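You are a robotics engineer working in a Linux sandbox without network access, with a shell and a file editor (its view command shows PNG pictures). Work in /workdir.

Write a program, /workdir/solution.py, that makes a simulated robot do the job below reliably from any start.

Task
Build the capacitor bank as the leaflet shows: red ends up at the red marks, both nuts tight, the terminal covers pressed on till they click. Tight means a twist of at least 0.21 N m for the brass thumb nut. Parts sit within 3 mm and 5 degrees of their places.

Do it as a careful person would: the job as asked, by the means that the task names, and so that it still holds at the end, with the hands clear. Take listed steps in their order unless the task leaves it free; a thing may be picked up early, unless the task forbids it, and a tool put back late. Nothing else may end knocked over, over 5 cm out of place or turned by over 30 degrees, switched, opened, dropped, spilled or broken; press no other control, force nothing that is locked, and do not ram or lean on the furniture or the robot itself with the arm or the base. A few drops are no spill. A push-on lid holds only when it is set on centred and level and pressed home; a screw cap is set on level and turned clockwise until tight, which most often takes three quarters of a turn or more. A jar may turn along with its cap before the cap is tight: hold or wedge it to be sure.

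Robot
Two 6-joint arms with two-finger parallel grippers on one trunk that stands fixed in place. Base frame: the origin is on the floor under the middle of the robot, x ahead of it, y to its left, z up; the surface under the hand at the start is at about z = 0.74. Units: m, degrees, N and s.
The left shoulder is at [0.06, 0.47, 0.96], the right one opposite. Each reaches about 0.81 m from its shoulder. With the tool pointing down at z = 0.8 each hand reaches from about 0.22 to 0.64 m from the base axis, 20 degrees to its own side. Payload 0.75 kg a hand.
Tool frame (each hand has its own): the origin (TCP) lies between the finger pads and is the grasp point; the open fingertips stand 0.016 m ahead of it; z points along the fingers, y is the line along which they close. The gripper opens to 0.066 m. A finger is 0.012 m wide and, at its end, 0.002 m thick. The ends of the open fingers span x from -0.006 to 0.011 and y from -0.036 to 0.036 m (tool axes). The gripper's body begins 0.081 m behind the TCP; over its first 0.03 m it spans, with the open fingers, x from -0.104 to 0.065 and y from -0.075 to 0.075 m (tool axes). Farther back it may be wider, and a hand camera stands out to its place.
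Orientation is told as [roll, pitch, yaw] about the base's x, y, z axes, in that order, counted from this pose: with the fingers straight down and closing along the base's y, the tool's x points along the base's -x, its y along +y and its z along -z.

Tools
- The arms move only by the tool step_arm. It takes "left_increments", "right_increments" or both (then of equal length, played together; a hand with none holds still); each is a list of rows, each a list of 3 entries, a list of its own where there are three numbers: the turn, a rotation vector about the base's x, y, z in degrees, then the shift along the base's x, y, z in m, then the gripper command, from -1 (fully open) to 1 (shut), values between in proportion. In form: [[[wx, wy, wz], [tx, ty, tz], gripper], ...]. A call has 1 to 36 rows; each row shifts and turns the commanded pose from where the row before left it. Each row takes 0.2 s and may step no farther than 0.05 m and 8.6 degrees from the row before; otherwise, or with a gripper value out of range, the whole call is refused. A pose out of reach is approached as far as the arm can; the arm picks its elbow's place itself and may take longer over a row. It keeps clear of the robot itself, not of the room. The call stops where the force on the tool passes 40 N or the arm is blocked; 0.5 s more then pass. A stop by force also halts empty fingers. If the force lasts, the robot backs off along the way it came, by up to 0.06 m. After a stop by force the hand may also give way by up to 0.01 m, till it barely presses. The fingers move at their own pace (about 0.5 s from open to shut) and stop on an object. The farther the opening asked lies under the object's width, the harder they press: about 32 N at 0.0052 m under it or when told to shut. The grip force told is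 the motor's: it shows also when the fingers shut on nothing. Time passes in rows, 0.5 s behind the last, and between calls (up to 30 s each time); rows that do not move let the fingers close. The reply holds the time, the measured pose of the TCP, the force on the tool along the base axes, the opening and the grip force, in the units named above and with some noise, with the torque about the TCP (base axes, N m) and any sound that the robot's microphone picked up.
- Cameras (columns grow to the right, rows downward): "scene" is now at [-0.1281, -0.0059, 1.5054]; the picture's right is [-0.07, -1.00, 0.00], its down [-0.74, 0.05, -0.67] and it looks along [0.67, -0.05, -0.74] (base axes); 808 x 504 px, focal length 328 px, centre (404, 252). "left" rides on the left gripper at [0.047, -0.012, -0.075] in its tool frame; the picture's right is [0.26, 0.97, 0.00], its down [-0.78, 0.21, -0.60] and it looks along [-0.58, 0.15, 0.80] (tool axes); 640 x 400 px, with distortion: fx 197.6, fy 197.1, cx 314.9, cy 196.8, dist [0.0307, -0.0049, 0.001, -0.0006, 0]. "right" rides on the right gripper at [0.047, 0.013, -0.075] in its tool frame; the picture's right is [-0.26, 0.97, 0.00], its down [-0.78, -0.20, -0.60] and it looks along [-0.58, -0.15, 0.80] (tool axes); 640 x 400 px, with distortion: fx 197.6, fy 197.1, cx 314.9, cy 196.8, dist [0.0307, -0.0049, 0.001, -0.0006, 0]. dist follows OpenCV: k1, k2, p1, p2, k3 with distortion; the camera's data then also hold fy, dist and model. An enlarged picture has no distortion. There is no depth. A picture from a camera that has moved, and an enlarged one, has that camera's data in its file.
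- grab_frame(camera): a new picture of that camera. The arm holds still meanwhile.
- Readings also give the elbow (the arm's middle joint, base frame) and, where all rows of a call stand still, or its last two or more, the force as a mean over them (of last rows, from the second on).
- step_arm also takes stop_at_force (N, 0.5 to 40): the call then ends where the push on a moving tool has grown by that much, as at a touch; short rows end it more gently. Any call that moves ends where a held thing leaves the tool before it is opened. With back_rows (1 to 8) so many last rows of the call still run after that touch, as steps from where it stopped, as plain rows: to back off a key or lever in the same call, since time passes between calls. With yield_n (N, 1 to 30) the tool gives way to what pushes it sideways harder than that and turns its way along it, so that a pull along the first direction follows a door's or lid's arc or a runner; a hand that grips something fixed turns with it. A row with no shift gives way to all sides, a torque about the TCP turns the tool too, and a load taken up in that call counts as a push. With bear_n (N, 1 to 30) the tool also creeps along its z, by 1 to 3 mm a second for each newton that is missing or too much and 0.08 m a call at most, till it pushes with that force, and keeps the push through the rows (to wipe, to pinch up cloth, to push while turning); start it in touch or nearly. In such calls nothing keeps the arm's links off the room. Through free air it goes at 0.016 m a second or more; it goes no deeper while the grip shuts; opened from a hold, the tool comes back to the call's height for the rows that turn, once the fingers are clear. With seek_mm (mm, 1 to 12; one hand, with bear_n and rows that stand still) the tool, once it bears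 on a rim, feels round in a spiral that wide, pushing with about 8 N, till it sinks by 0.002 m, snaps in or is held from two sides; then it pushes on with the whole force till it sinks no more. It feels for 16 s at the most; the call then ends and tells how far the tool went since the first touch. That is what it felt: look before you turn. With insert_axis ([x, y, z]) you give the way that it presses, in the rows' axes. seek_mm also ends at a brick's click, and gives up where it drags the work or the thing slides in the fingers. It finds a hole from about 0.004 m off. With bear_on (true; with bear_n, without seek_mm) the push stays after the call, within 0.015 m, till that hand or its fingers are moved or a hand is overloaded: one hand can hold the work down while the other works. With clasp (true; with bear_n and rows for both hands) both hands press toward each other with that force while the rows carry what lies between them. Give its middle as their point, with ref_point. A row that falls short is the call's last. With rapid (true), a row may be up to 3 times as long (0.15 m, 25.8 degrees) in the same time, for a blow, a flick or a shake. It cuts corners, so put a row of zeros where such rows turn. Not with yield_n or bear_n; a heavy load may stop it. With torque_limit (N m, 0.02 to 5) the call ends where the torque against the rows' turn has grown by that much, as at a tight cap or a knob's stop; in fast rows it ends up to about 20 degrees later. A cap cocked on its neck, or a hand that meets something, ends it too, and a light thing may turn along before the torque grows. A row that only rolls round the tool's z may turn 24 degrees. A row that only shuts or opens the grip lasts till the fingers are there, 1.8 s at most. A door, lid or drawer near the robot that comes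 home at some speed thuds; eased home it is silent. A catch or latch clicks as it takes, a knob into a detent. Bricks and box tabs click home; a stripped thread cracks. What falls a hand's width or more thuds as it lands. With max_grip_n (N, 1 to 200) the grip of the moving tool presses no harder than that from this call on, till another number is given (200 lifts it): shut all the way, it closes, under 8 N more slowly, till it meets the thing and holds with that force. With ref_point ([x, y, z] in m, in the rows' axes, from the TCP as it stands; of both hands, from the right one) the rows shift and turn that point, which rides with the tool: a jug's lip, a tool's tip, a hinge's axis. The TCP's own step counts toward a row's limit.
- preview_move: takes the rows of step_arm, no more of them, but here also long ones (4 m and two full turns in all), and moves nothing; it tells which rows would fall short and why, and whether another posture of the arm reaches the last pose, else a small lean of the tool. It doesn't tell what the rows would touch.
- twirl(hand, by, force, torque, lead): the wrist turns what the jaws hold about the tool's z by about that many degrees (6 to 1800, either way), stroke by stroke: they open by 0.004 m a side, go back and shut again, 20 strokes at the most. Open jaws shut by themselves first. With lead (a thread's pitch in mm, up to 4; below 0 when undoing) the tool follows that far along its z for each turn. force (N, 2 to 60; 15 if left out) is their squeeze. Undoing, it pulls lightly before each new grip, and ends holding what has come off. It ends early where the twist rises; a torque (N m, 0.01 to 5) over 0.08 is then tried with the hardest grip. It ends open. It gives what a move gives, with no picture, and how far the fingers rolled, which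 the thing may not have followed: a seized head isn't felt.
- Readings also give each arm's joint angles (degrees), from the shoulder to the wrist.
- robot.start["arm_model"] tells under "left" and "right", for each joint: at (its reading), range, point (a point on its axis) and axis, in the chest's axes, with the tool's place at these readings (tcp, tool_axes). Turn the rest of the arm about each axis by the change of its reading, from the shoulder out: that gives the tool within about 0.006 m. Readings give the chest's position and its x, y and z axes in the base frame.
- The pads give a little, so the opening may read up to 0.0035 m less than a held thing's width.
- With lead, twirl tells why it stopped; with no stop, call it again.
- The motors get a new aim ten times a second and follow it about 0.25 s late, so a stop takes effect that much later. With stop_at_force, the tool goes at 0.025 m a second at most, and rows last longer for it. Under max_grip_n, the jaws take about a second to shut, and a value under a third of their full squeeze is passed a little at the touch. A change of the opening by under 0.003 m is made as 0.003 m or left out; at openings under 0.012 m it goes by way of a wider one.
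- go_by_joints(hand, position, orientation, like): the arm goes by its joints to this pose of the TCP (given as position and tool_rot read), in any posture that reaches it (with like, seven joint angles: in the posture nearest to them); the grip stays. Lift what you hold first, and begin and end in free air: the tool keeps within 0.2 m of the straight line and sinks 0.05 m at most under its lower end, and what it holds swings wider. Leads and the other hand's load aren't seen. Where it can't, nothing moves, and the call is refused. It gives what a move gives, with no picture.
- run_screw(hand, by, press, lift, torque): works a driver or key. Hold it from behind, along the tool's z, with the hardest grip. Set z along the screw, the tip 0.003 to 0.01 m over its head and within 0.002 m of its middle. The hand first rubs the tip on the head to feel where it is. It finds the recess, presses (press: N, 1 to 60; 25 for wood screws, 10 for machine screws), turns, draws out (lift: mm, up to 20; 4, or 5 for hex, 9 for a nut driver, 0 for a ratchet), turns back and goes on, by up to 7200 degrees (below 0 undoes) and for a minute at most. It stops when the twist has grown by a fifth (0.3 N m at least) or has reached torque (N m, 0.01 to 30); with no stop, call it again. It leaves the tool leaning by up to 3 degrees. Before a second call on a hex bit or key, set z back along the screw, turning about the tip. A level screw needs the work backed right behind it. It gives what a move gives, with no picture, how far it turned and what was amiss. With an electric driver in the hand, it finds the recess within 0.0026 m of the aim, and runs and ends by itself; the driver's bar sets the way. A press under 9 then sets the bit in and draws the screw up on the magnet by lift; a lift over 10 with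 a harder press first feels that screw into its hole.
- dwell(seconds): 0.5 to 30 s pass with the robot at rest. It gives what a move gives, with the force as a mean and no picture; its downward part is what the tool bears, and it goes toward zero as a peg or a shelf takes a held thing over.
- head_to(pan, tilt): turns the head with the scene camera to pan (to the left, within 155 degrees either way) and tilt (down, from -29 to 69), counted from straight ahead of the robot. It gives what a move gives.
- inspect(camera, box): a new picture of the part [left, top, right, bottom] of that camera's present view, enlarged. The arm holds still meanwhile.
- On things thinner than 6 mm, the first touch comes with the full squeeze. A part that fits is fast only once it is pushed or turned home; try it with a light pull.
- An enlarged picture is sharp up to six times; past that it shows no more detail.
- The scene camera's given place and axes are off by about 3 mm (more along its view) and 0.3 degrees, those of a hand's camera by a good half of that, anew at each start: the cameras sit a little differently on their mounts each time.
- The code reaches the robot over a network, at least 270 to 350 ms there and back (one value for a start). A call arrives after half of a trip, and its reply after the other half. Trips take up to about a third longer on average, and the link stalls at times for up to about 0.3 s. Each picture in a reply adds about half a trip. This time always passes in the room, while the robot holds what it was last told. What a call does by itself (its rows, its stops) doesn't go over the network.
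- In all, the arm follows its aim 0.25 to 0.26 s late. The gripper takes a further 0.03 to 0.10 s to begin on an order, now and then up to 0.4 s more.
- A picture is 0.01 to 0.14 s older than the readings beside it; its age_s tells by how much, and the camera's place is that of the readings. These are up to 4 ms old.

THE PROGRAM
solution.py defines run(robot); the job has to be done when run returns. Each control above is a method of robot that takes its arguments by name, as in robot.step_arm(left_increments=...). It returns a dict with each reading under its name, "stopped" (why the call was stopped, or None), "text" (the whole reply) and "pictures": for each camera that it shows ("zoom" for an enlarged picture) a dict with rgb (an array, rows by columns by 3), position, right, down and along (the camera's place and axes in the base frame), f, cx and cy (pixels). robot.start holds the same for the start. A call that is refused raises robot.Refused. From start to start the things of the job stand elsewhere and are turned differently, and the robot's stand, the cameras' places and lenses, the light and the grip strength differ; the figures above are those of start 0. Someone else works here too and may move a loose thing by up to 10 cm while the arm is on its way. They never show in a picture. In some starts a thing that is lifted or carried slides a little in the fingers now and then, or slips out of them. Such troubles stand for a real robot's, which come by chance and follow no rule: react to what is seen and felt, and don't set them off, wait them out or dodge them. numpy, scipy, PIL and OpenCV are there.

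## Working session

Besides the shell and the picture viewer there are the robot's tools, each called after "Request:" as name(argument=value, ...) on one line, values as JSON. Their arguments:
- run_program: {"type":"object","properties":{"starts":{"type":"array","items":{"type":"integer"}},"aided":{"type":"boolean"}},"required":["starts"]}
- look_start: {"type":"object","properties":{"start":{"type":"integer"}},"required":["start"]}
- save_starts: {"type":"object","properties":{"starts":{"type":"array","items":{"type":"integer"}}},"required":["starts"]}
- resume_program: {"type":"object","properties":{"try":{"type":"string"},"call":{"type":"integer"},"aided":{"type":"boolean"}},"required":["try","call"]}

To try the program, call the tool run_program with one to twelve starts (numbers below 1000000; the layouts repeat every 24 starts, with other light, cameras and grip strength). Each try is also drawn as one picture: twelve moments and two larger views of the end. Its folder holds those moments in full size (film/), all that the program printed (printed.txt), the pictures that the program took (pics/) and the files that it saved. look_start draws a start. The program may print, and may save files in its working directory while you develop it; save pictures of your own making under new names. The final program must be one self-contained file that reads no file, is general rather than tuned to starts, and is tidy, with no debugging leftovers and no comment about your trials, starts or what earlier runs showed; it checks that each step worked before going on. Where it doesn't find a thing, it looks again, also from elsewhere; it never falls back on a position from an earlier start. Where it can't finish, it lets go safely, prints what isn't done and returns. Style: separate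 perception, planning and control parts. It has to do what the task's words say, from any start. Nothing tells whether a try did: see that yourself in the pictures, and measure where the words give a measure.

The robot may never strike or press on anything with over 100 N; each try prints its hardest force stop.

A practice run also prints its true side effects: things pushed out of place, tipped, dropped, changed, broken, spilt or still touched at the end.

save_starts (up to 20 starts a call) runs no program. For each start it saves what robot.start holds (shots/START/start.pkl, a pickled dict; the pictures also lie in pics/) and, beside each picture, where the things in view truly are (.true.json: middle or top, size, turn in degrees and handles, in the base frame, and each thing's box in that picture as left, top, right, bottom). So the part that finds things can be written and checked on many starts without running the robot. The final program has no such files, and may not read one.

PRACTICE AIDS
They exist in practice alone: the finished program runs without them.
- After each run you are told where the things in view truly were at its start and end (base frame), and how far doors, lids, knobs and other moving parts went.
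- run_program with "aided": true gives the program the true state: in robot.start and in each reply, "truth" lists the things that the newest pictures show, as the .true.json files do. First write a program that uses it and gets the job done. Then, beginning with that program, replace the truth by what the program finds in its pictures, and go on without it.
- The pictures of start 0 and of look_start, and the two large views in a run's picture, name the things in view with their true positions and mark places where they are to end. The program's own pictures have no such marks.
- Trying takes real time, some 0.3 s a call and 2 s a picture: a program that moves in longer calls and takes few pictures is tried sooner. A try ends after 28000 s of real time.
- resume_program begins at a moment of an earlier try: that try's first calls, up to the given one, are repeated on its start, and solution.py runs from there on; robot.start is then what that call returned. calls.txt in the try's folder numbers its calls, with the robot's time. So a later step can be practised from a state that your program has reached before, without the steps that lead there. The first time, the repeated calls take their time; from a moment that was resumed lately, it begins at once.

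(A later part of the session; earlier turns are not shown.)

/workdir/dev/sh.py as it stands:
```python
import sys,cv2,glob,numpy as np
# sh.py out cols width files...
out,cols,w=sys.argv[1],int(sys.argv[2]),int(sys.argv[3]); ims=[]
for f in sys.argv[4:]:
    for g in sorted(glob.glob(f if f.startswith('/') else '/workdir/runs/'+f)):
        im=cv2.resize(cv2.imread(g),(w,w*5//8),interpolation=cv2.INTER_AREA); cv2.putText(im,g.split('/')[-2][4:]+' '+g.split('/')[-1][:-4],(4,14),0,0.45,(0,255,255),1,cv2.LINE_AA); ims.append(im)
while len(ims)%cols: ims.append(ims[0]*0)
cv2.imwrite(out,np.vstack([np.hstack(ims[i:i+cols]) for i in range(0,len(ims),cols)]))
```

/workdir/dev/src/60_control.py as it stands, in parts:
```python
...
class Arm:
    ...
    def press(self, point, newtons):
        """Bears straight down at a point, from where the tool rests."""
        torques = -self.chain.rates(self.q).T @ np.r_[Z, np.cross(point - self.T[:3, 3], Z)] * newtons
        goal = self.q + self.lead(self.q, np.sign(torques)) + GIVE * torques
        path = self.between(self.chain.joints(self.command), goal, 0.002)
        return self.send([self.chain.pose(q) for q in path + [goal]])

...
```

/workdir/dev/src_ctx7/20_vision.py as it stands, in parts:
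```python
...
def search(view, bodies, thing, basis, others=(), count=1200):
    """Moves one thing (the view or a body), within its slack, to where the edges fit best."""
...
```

View /tmp/a.jpg

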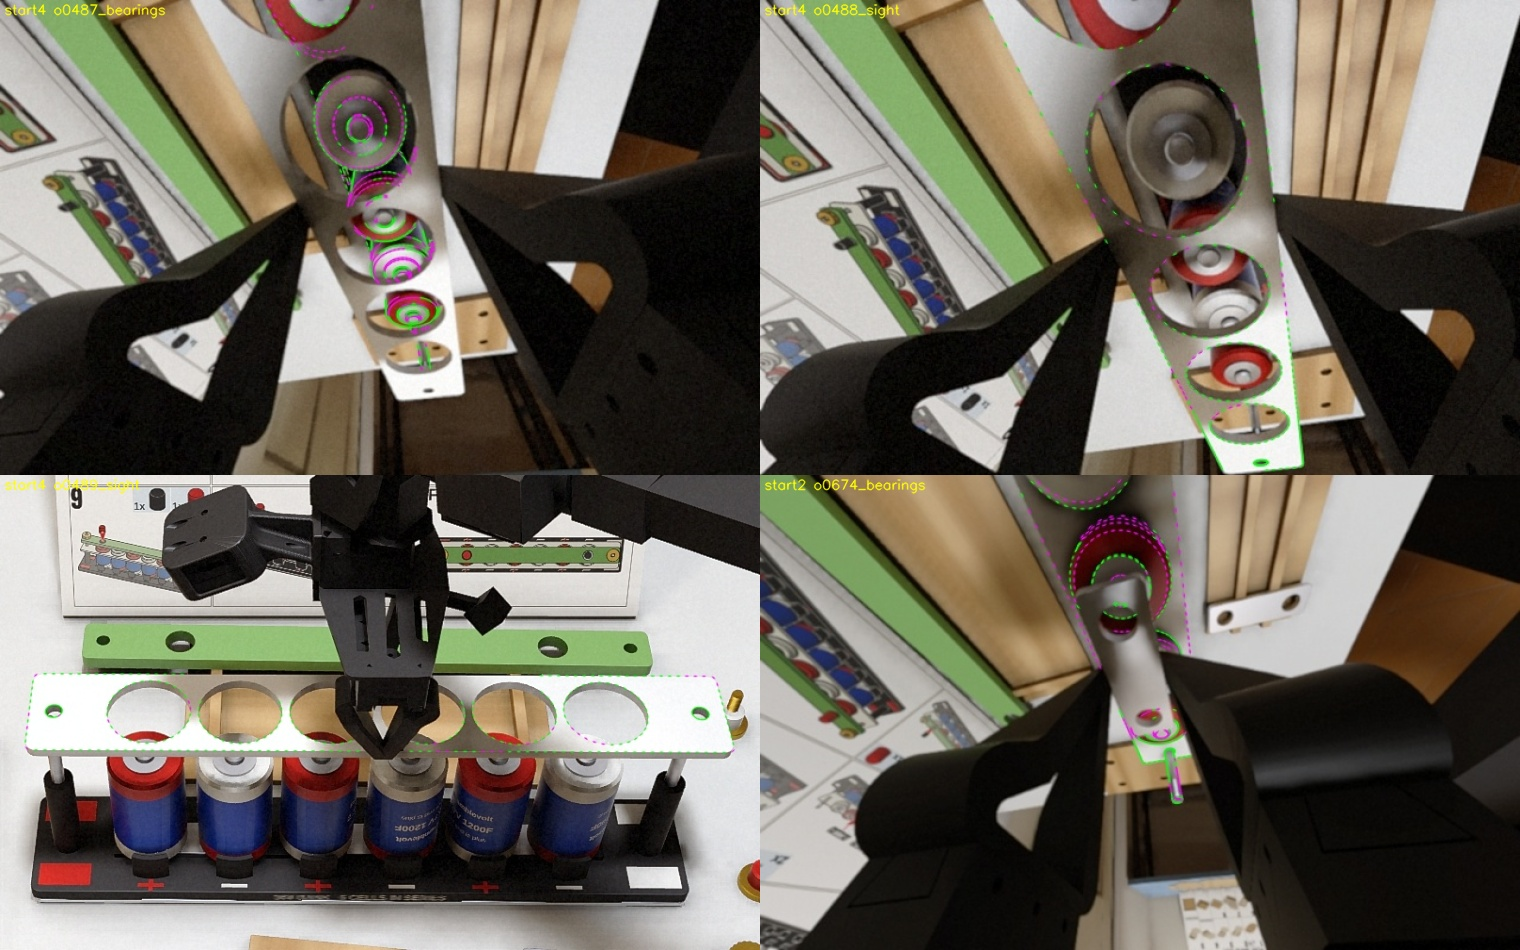

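```bash
cd /workdir/dev; cat > nuts.py <<'P'
import sys,glob,re
for d in sorted(glob.glob(f'/workdir/runs/{sys.argv[1]}_start*'),key=lambda d:int(d.split('start')[1])):
    out=[];cur=[];hs=[];name=None;press=[]
    for l in open(d+'/notes.txt'):
        m=re.search(r'twist nut (\d) (\S+) (\S+) (\S+)',l)
        if m: cur.append(float(m[4])); name=m[1]
        m=re.search(r'HEIGHT nut (\d) (\S+)',l)
        if m and cur:
            out.append(f"n{name}:{len(cur)}x{max([(a+b)/2 for a,b in zip(cur,cur[1:])]+[cur[0]/2]):.2f}h{float(m[2]):.1f}"); cur=[]
        m=re.search(r'reach (\w+) (\S+)',l)
        if m: out.append(f'[{m[1][0]}{float(m[2]):.0f}]')
        m=re.search(r'\] press (\d+)',l)
        if m: press.append(m[1])
        if 'heard' in l: press.append(l.split('heard: ')[1].split("'")[0]+'!')
    print(d.split('_')[-1],' '.join(out),'|',' '.join(press))
P
python3 nuts.py 034; ./ln 034_start7 56 100 | sed -n '/bottom link 2/,$p' | grep -E "sink|held|seated|aim|line" | head -20; ./ln 034_start3 1128 1150 | grep -v still;  ./ln 034_start11 388 407 | grep -v "still [^c]"
```

```text
start2  | 
start3 [r0] [l4] n2:17x0.23h1.2 n1:15x0.15h1.3 n1:2x0.20h0.9 n2:9x0.44h1.2 n1:11x0.43h0.4 | snap! 6 snap! 6
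start4 [r0] [l0] n2:13x0.20h1.1 n1:16x0.20h1.2 n2:10x0.45h0.8 n1:6x0.45h0.9 | snap! 6 6 snap! 10
start5 [r0] [l0] n2:17x0.21h1.0 n1:15x0.14h1.7 n1:5x0.21h1.1 n2:8x0.45h0.4 n1:6x0.43h0.8 | 6 10 snap! 14 6 10 snap! 14
start7 [r0] [l5] n2:15x0.12h1.9 n2:3x0.21h1.4 n1:16x0.16h1.5 n1:5x0.24h1.2 n2:12x0.40h1.7 n2:3x0.44h1.6 n1:5x0.43h1.0 | snap! 6 6 10 snap! 14
start11 [r0] [l17] n2:4x0.12h2.1 n2:4x0.08h1.6 n2:4x0.12h1.6 n2:4x0.20h0.9 n1:16x0.12h1.6 n1:7x0.23h0.9 n2:6x0.43h0.7 n1:7x0.42h0.4 | 6 snap! 10 6 10 14 snap! 18
[1128] sight left nut 0.78 117 [-0.2 0 0.2 0.2 0.7 0]
[1128] HEIGHT nut 2 1.36
[1131] travel left 1 [1.2 -0.1 1.4 0 -0.3 -0.2] q [8.08 -36.22 118.17 0.94 94.88 8.65]
[1131] ===== red cover t=1889 real=3701
[1131] take 1.4302206783527258 right [0.35 -0.28 0.74]
[1132] travel right 3 [-1 -0.8 -0.1 0 -0.1 -0.2] q [45.43 16.29 125.57 -31.59 40.04 111.83]
[1133] bearings right 0.74 158 [-1.6 0.3 -0.4 0.2 -0.3 -0.2]
[1134] sight right red cover 0.04 116 [4.1 -2.4 0 0 0 0]
[1134] TROUBLE the red cover isn't where it was
[1134] ===== trouble t=1895 real=3707
[1138] travel right 1 [0.7 -0.2 0.9 0.2 -0.1 0.2] q [-36.61 -25.21 110.63 -0.29 93.63 -36.13]
[1140] travel left 1 [-0.5 0.4 0.2 -0.1 -0.1 0] q [8.44 -36.41 118.5 0.86 94.95 8.81]
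[1148] resurvey 4 0.57 [-1.4 -0.5 0 0 0 0.5]
[1148] red cover [0.94] 1 [0.29 -0.35 0.74]
[1148] take 1.6716786721056716 right [0.29 -0.35 0.74]
[1149] travel right 1 [1.8 0 -0.2 0.1 0 0] q [9.57 7.5 140.72 31.93 38.79 -124.59]
[1150] bearings right 0.82 159 [-1.3 0.1 -0.2 -0.5 -0.3 -0.2]
[1150] slid [1.2 0.3 0 0 0 -0.1] holder [466.28 -127.04 754.02]
[388] sight right cell 0.76 365 [0.3 0.1 -0.3 -0.2 -0.1 0.6]
[388] seated at [0.71 0.35 -0.28] 0.2
[388] ===== cell 5 t=692 real=820
[389] travel right 1 [0.4 0.7 -0.3 0 0.1 0.2] q [-35.38 -26.21 111.5 -0.86 93.66 -33.83]
[389] take 0.07981996986907755 left [0.55 0.18 0.79]
[390] travel left 1 [-2.1 -0.8 0.5 -0.2 0.2 0.1] q [-30.12 43.98 57.03 -2.92 73.45 3.9]
[391] bearings left 0.76 180 [-2.3 -0.1 -4 -0.8 -0.4 0.3]
[392] sight left cell 0.47 384 [-2.2 -1.3 -0.4 -0.5 -0.5 -1.8]
[392] TROUBLE the cell isn't where it was
[392] ===== trouble t=704 real=828
[396] travel right 1 [-1.3 0 -0.3 0 0 -0.1] q [-35.86 -26.45 111.67 -0.8 93.64 -34.02]
[398] travel left 1 [-0.4 2.2 0.8 0.1 -0.2 0.1] q [12.19 -33.16 115.53 -2.29 97.12 12.92]
[406] resurvey 4 0.79 [-0.3 0.1 0 0 0 -0.2]
[406] still cell 0.86 [0.67 0.12 0.76]
[406] still cell 0.71 [0.55 0.18 0.79]
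[407] travel right 1 [0.4 0.2 0.8 -0.2 -0.1 0] q [-35.43 -26.32 111.37 -0.92 93.62 -33.69]
[407] take 0.0962184889914752 left [0.55 0.18 0.79]
```

```bash
cd /workdir/dev; python3 - <<'P'
import re,glob,numpy as np,collections
D=collections.defaultdict(list)
for f in glob.glob('../runs/034_start*/notes.txt'):
    for m in re.finditer(r'\[(\d+)\] sight (\w+) ([a-z ]+) (\S+) (\d+)',open(f).read()): D[m[3],'scene' if m[2]=='scene' else 'hand'].append((float(m[4]),f.split('start')[1].split('/')[0]+':'+m[1]))
for k,v in sorted(D.items()): v.sort(); print(k,len(v),'med',v[len(v)//2][0],v[:4])
P
./ln 034_start7 40 130 | sed -n '/===== bottom link 2/,/===== bottom link 3/p' | grep -E "sink|held|seated|aim|line|bear"; ./ln 034_start11 660 725 | grep -v -E "slid|NO BE|line|down|again"
```

```text
('bar', 'hand') 108 med 0.76 [(0.56, '11:745'), (0.63, '4:831'), (0.64, '5:669'), (0.68, '4:866')]
('bar', 'scene') 88 med 0.54 [(0.06, '5:716'), (0.09, '5:700'), (0.09, '5:751'), (0.09, '5:848')]
('black cover', 'hand') 35 med 0.72 [(0.58, '4:1311'), (0.6, '11:1421'), (0.62, '11:1424'), (0.62, '4:1294')]
('cell', 'hand') 427 med 0.75 [(0.47, '11:392'), (0.53, '2:294'), (0.55, '2:296'), (0.59, '7:167')]
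('link', 'hand') 224 med 0.93 [(0.72, '4:702'), (0.74, '11:624'), (0.74, '4:744'), (0.78, '2:725')]
('nut', 'hand') 285 med 0.79 [(0.58, '3:724'), (0.62, '3:722'), (0.63, '7:951'), (0.64, '7:987')]
('red cover', 'hand') 38 med 0.8 [(0.04, '3:1134'), (0.62, '11:1400'), (0.65, '3:1181'), (0.66, '5:1520')]
('red terminal', 'hand') 42 med 0.73 [(0.52, '2:752'), (0.57, '11:648'), (0.57, '4:767'), (0.61, '7:615')]
('spacer', 'hand') 79 med 0.82 [(0.64, '2:655'), (0.68, '2:586'), (0.7, '11:562'), (0.7, '4:682')]
('spacer', 'scene') 57 med 0.87 [(0.75, '5:530'), (0.77, '2:656'), (0.77, '7:522'), (0.78, '4:677')]
('white terminal', 'hand') 42 med 0.81 [(0.73, '4:805'), (0.74, '2:771'), (0.74, '4:802'), (0.76, '2:762')]
[99] bearings right 1.00 44 [-0.7 0.3 -0.2 -0.2 -0.4 0.1]
[110] bearings right 0.90 214 [0.5 -0.1 -1 0.2 0.2 0]
[113] bearings right 0.93 198 [-0.3 0 0.5 0 0.1 0]
[115] aim [0 0 0]
[116] line 0.006500000000000001 [-0.8 -0.1 -0.8 -0.7 -0.1 -0.5] [-0.3 0.8 0.1]
[117] line 0.006500000000000001 [0.8 0.5 -0.7 1 0.5 -0.6] [-0.1 0.4 0.3]
[118] line 0.006500000000000001 [0.6 0.2 -1.1 0.6 0.2 -0.9] [-0.1 0.4 -0.1]
[119] sink 3.0 [0 0] [0.4 1.5 3.6 0.3 0.4 -0.1]
[120] sink 3.0 [0 0] [0.4 1.5 3.6 0.3 0.4 0]
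[121] sink 4.2 [0 0] [0.5 1.2 2.6 0.2 0.4 0]
[122] sink 3.0 [0 0] [0.6 1 1.5 0.1 0.4 0]
[123] sink 3.0 [0 0] [0.6 1 1.4 0.1 0.4 0]
[124] sink 4.2 [0.4 0.7] [0.7 1 1.1 0.1 0.4 0]
[125] bearings right 0.96 185 [0 0.4 0.3 -0.1 0.1 0]
[126] held at [0.5 1.7 1.7 3.3 0 0] landing [0.39 1.5 0]
[130] bearings right 0.95 311 [-0.1 -0.5 -0.5 0.2 -0.1 0]
[662] grasp white terminal 16.6 [-4.7 2.2 4.8] [0 0.6 -0.5 0.1 0.5 0.3]
[664] sight right white terminal 0.80 219 [-0.5 0.5 -0.1 0 0.4 0]
[665] travel right 2 [0.1 -1.3 0.5 0.2 0 -0.3] q [22.03 21.71 93.13 -1.25 64.43 -5.84]
[666] bearings right 0.67 838 [-0.1 0.9 -1 -0.1 0.3 0.1]
[667] sight right white terminal 0.83 218 [0 0 0.2 0 -0.1 0]
[668] bring 0.012 [-0.5 0.8 -0.1]
[669] bearings right 0.69 765 [0 0.1 0.1 0 0 0]
[670] sight right white terminal 0.80 218 [0 0 0 0 0 0]
[671] bring 0.005 [1.4 0.5 1.5]
[671] aim [0 0 0]
[673] sink 3.0 [0 0] [0.3 -0.1 3.1 0.3 0.3 -0.4]
[674] sink 3.0 [0 0] [0.8 0.5 -0.5 0.3 0.4 -0.4]
[675] sink 3.0 [0 0] [1.2 0.2 -1.4 0.3 0.5 -0.2]
[676] sink 3.0 [0 0] [1.3 0.2 -1.4 0.3 0.5 -0.2]
[677] bearings right 0.66 756 [-0.3 0.2 0.1 0 0 0]
[678] sight right white terminal 0.80 218 [0 0 -0.1 -0.1 0 0]
[678] held at [1.5 0.1 -1.2 0.1 0.5 -0.2] landing [0.26 -0.14 0]
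[682] bearings right 0.69 852 [0.2 0 0.1 0 0 0]
[683] sight right white terminal 0.79 316 [0.2 0 -1.1 0 0.4 -0.1]
[683] seated at [0.36 0.46 -1.07] 0.2
[683] ===== clamp bar t=1159 real=1484
[683] take 2.2369024483589337 right [0.64 -0.17 0.76]
[684] travel right 2 [-0.8 -0.6 -4.4 -0.2 0.4 -0.2] q [26.23 55.14 51.51 7.37 52.82 -69.03]
[685] bearings right 0.74 24 [-0.2 -0.4 0.3 0.1 0 -0.1]
[686] sight right bar 0.70 193 [-0.9 -1 -0.2 0.6 0.3 0.3]
[688] sight right bar 0.73 183 [0.5 -0.6 -0.2 0.2 0.3 0.2]
[694] grasp bar 34.6 [13.9 6.5 -0.8] [-0.6 -0.8 0.1 -0.5 -0.3 -0.6]
[696] sight right bar 0.72 156 [-0.1 3.2 -0.9 0.2 0.2 0.1]
[697] sight scene bar 0.97 283 [0.3 -1.9 1.3 -0.5 -0.3 -0.3]
[698] travel right 2 [-0.5 -1.4 -2.2 -0.2 0.3 0] q [34.23 18.65 96.77 4.17 42.62 -58.51]
[699] bearings right 0.69 231 [-0.2 0.6 -0.3 -0.1 -0.2 0]
[700] sight right bar 0.74 157 [-0.6 1.5 -0.8 0.4 0 0.1]
[701] sight scene bar 0.98 264 [-0.4 -1.2 0.5 -0.5 -0.2 -0.2]
[702] bring 0.012 [-0.5 -0.9 -1.5 -1.4 -0.9 -2.3]
[703] bearings right 0.74 197 [-0.6 1.1 0.2 -0.3 -0.3 0]
[704] sight right bar 0.74 156 [0.4 1.2 -0.4 0.5 0.2 0.2]
[705] sight scene bar 0.99 266 [0 -1.5 0.7 -0.5 -0.1 -0.2]
[706] bring 0.005 [-0.8 -1.1 -0.4 1.6 -1.1 -2]
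[706] aim [0 0 0]
[712] sink 3.0 [0 0] [0.5 0.9 27.1 0 1.8 -0.1]
[713] sink 3.0 [0 0] [0.4 0.3 25.1 -0.3 2 -0.1]
[714] sink 3.0 [0 0] [0.3 -0.1 21.6 0 1.4 -0.2]
[715] sink 3.0 [0 0] [0.5 0.8 18 0.1 1.6 -0.1]
[716] bearings right 0.73 179 [-0.7 0.2 0.9 -0.2 -0.3 -0.1]
[717] sight right bar 0.76 157 [0.1 1.4 -0.9 0.5 0.2 0.2]
[718] sight scene bar 0.98 260 [-0.2 -1.5 0.7 -0.5 -0.1 -0.2]
[718] held at [0.4 1.1 18.1 0 1.6 -0.1] landing [0.35 0.89 0]
[720] bearings right 0.70 217 [-0.7 1.3 0.8 -0.5 -0.3 0]
[721] sight right bar 0.75 156 [0.1 1.7 -0.6 0.5 0.1 0.2]
[722] sight scene bar 0.98 265 [0 -1.5 1 -0.4 -0.2 -0.2]
[722] aim [-0.25 -0.5 0]
[724] sink 3.0 [0 0] [-0.1 0.8 24.5 -0.1 1.2 -0.1]
[725] sink 3.0 [0 0] [0.2 0.8 22 -0.2 1.3 0]
```

```bash
cd /workdir/dev; ./ln 034_start5 676 720 | grep -E "sight|held|bear"; python3 sh.py /tmp/a.jpg 2 700 '034_start5/o0700*' '034_start5/o0699*' '034_start11/o0392*' '034_start11/o0745*'; ./ln 034_start11 738 750
```

```text
[676] sight scene bar 0.62 316 [0.9 -3.1 0.7 -0.2 0.5 0]
[678] bearings right 0.72 210 [-1.3 0.3 0.9 -0.2 -0.6 -0.1]
[679] sight right bar 0.71 157 [-0.6 4.4 -1.1 0.1 -0.6 -0.1]
[680] sight scene bar 0.22 299 [0.7 -3.1 0.4 -0.3 0.2 0]
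[682] bearings right 0.70 156 [-0.6 0.2 1.2 -0.3 -0.5 0.1]
[683] sight right bar 0.69 154 [0 2.2 -0.2 -0.1 -0.7 0]
[684] sight scene bar 0.17 304 [1 -5.3 0.6 -0.2 0.4 0]
[694] bearings right 0.67 175 [-0.3 2.1 -0.8 0 0 0]
[695] sight right bar 0.73 158 [-0.1 1.7 0.1 -0.1 -0.8 -0.1]
[696] sight scene bar 0.17 302 [1 -6.8 0.6 -0.1 0.3 0]
[696] held at [3.2 3.2 24.6 0.4 -0.5 0] landing [0.58 0.37 0]
[698] bearings right 0.69 170 [0 -0.3 0.6 -0.2 -0.2 -0.1]
[699] sight right bar 0.72 154 [0 0.8 -0.1 0.1 -0.9 0]
[700] sight scene bar 0.09 305 [1.1 -7.1 0.7 0 0.5 0]
[710] bearings right 0.75 133 [-0.9 0.2 -0.4 0.1 -0.4 0]
[711] sight right bar 0.73 157 [-0.1 -0.4 0.2 0.5 -0.5 0.1]
[712] sight scene bar 0.26 310 [1.1 -6.7 0.7 -0.3 0.2 0.1]
[712] held at [2 0.8 24.9 0.4 -0.3 -0.1] landing [0.08 0.39 0]
[714] bearings right 0.73 132 [-0.5 0.2 -0.1 0 -0.3 0]
[715] sight right bar 0.73 153 [0 -0.3 0.1 0.2 -0.4 0]
[716] sight scene bar 0.06 318 [1 -5.5 1 -0.1 0.1 -0.1]
[738] bearings right 0.67 180 [-0.3 -0.2 -0.3 0 -0.3 0]
[738] slid [0 0.1 0 0 0 0] holder [468.86 -182.58 754.01]
[739] sight right bar 0.77 144 [0.1 0.8 -0.3 0.4 0.2 0.2]
[740] sight scene bar 0.98 225 [-0.2 -1 0.5 -0.4 -0.1 -0.2]
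[740] held at [0.5 0.5 -0.5 -0.1 1.1 0] landing [-0.34 0.27 0]
[744] bearings right 0.62 334 [-1.7 -2.1 5.1 -1.2 -0.5 -0.3]
[745] sight right bar 0.56 171 [1.5 0 -4.8 1.8 -1.7 0.7]
[745] seated at [3.16 0.35 -4.97] 2.5
[746] sight right bar 0.87 126 [-3 1.4 4.5 -1.6 0.5 -1.1]
[747] down 0.018 [1.1 -0.3 1.7 0.5 -0.2 0]
[748] sight right bar 0.75 170 [-0.1 0 0.2 -0.1 0.6 0.1]
[749] down 0.007 [0.3 1.1 2.1 0.7 -1 -0.1]
[750] down 0.002 [-0.6 -0.5 -0.6 0 -0.7 -0.5]
```

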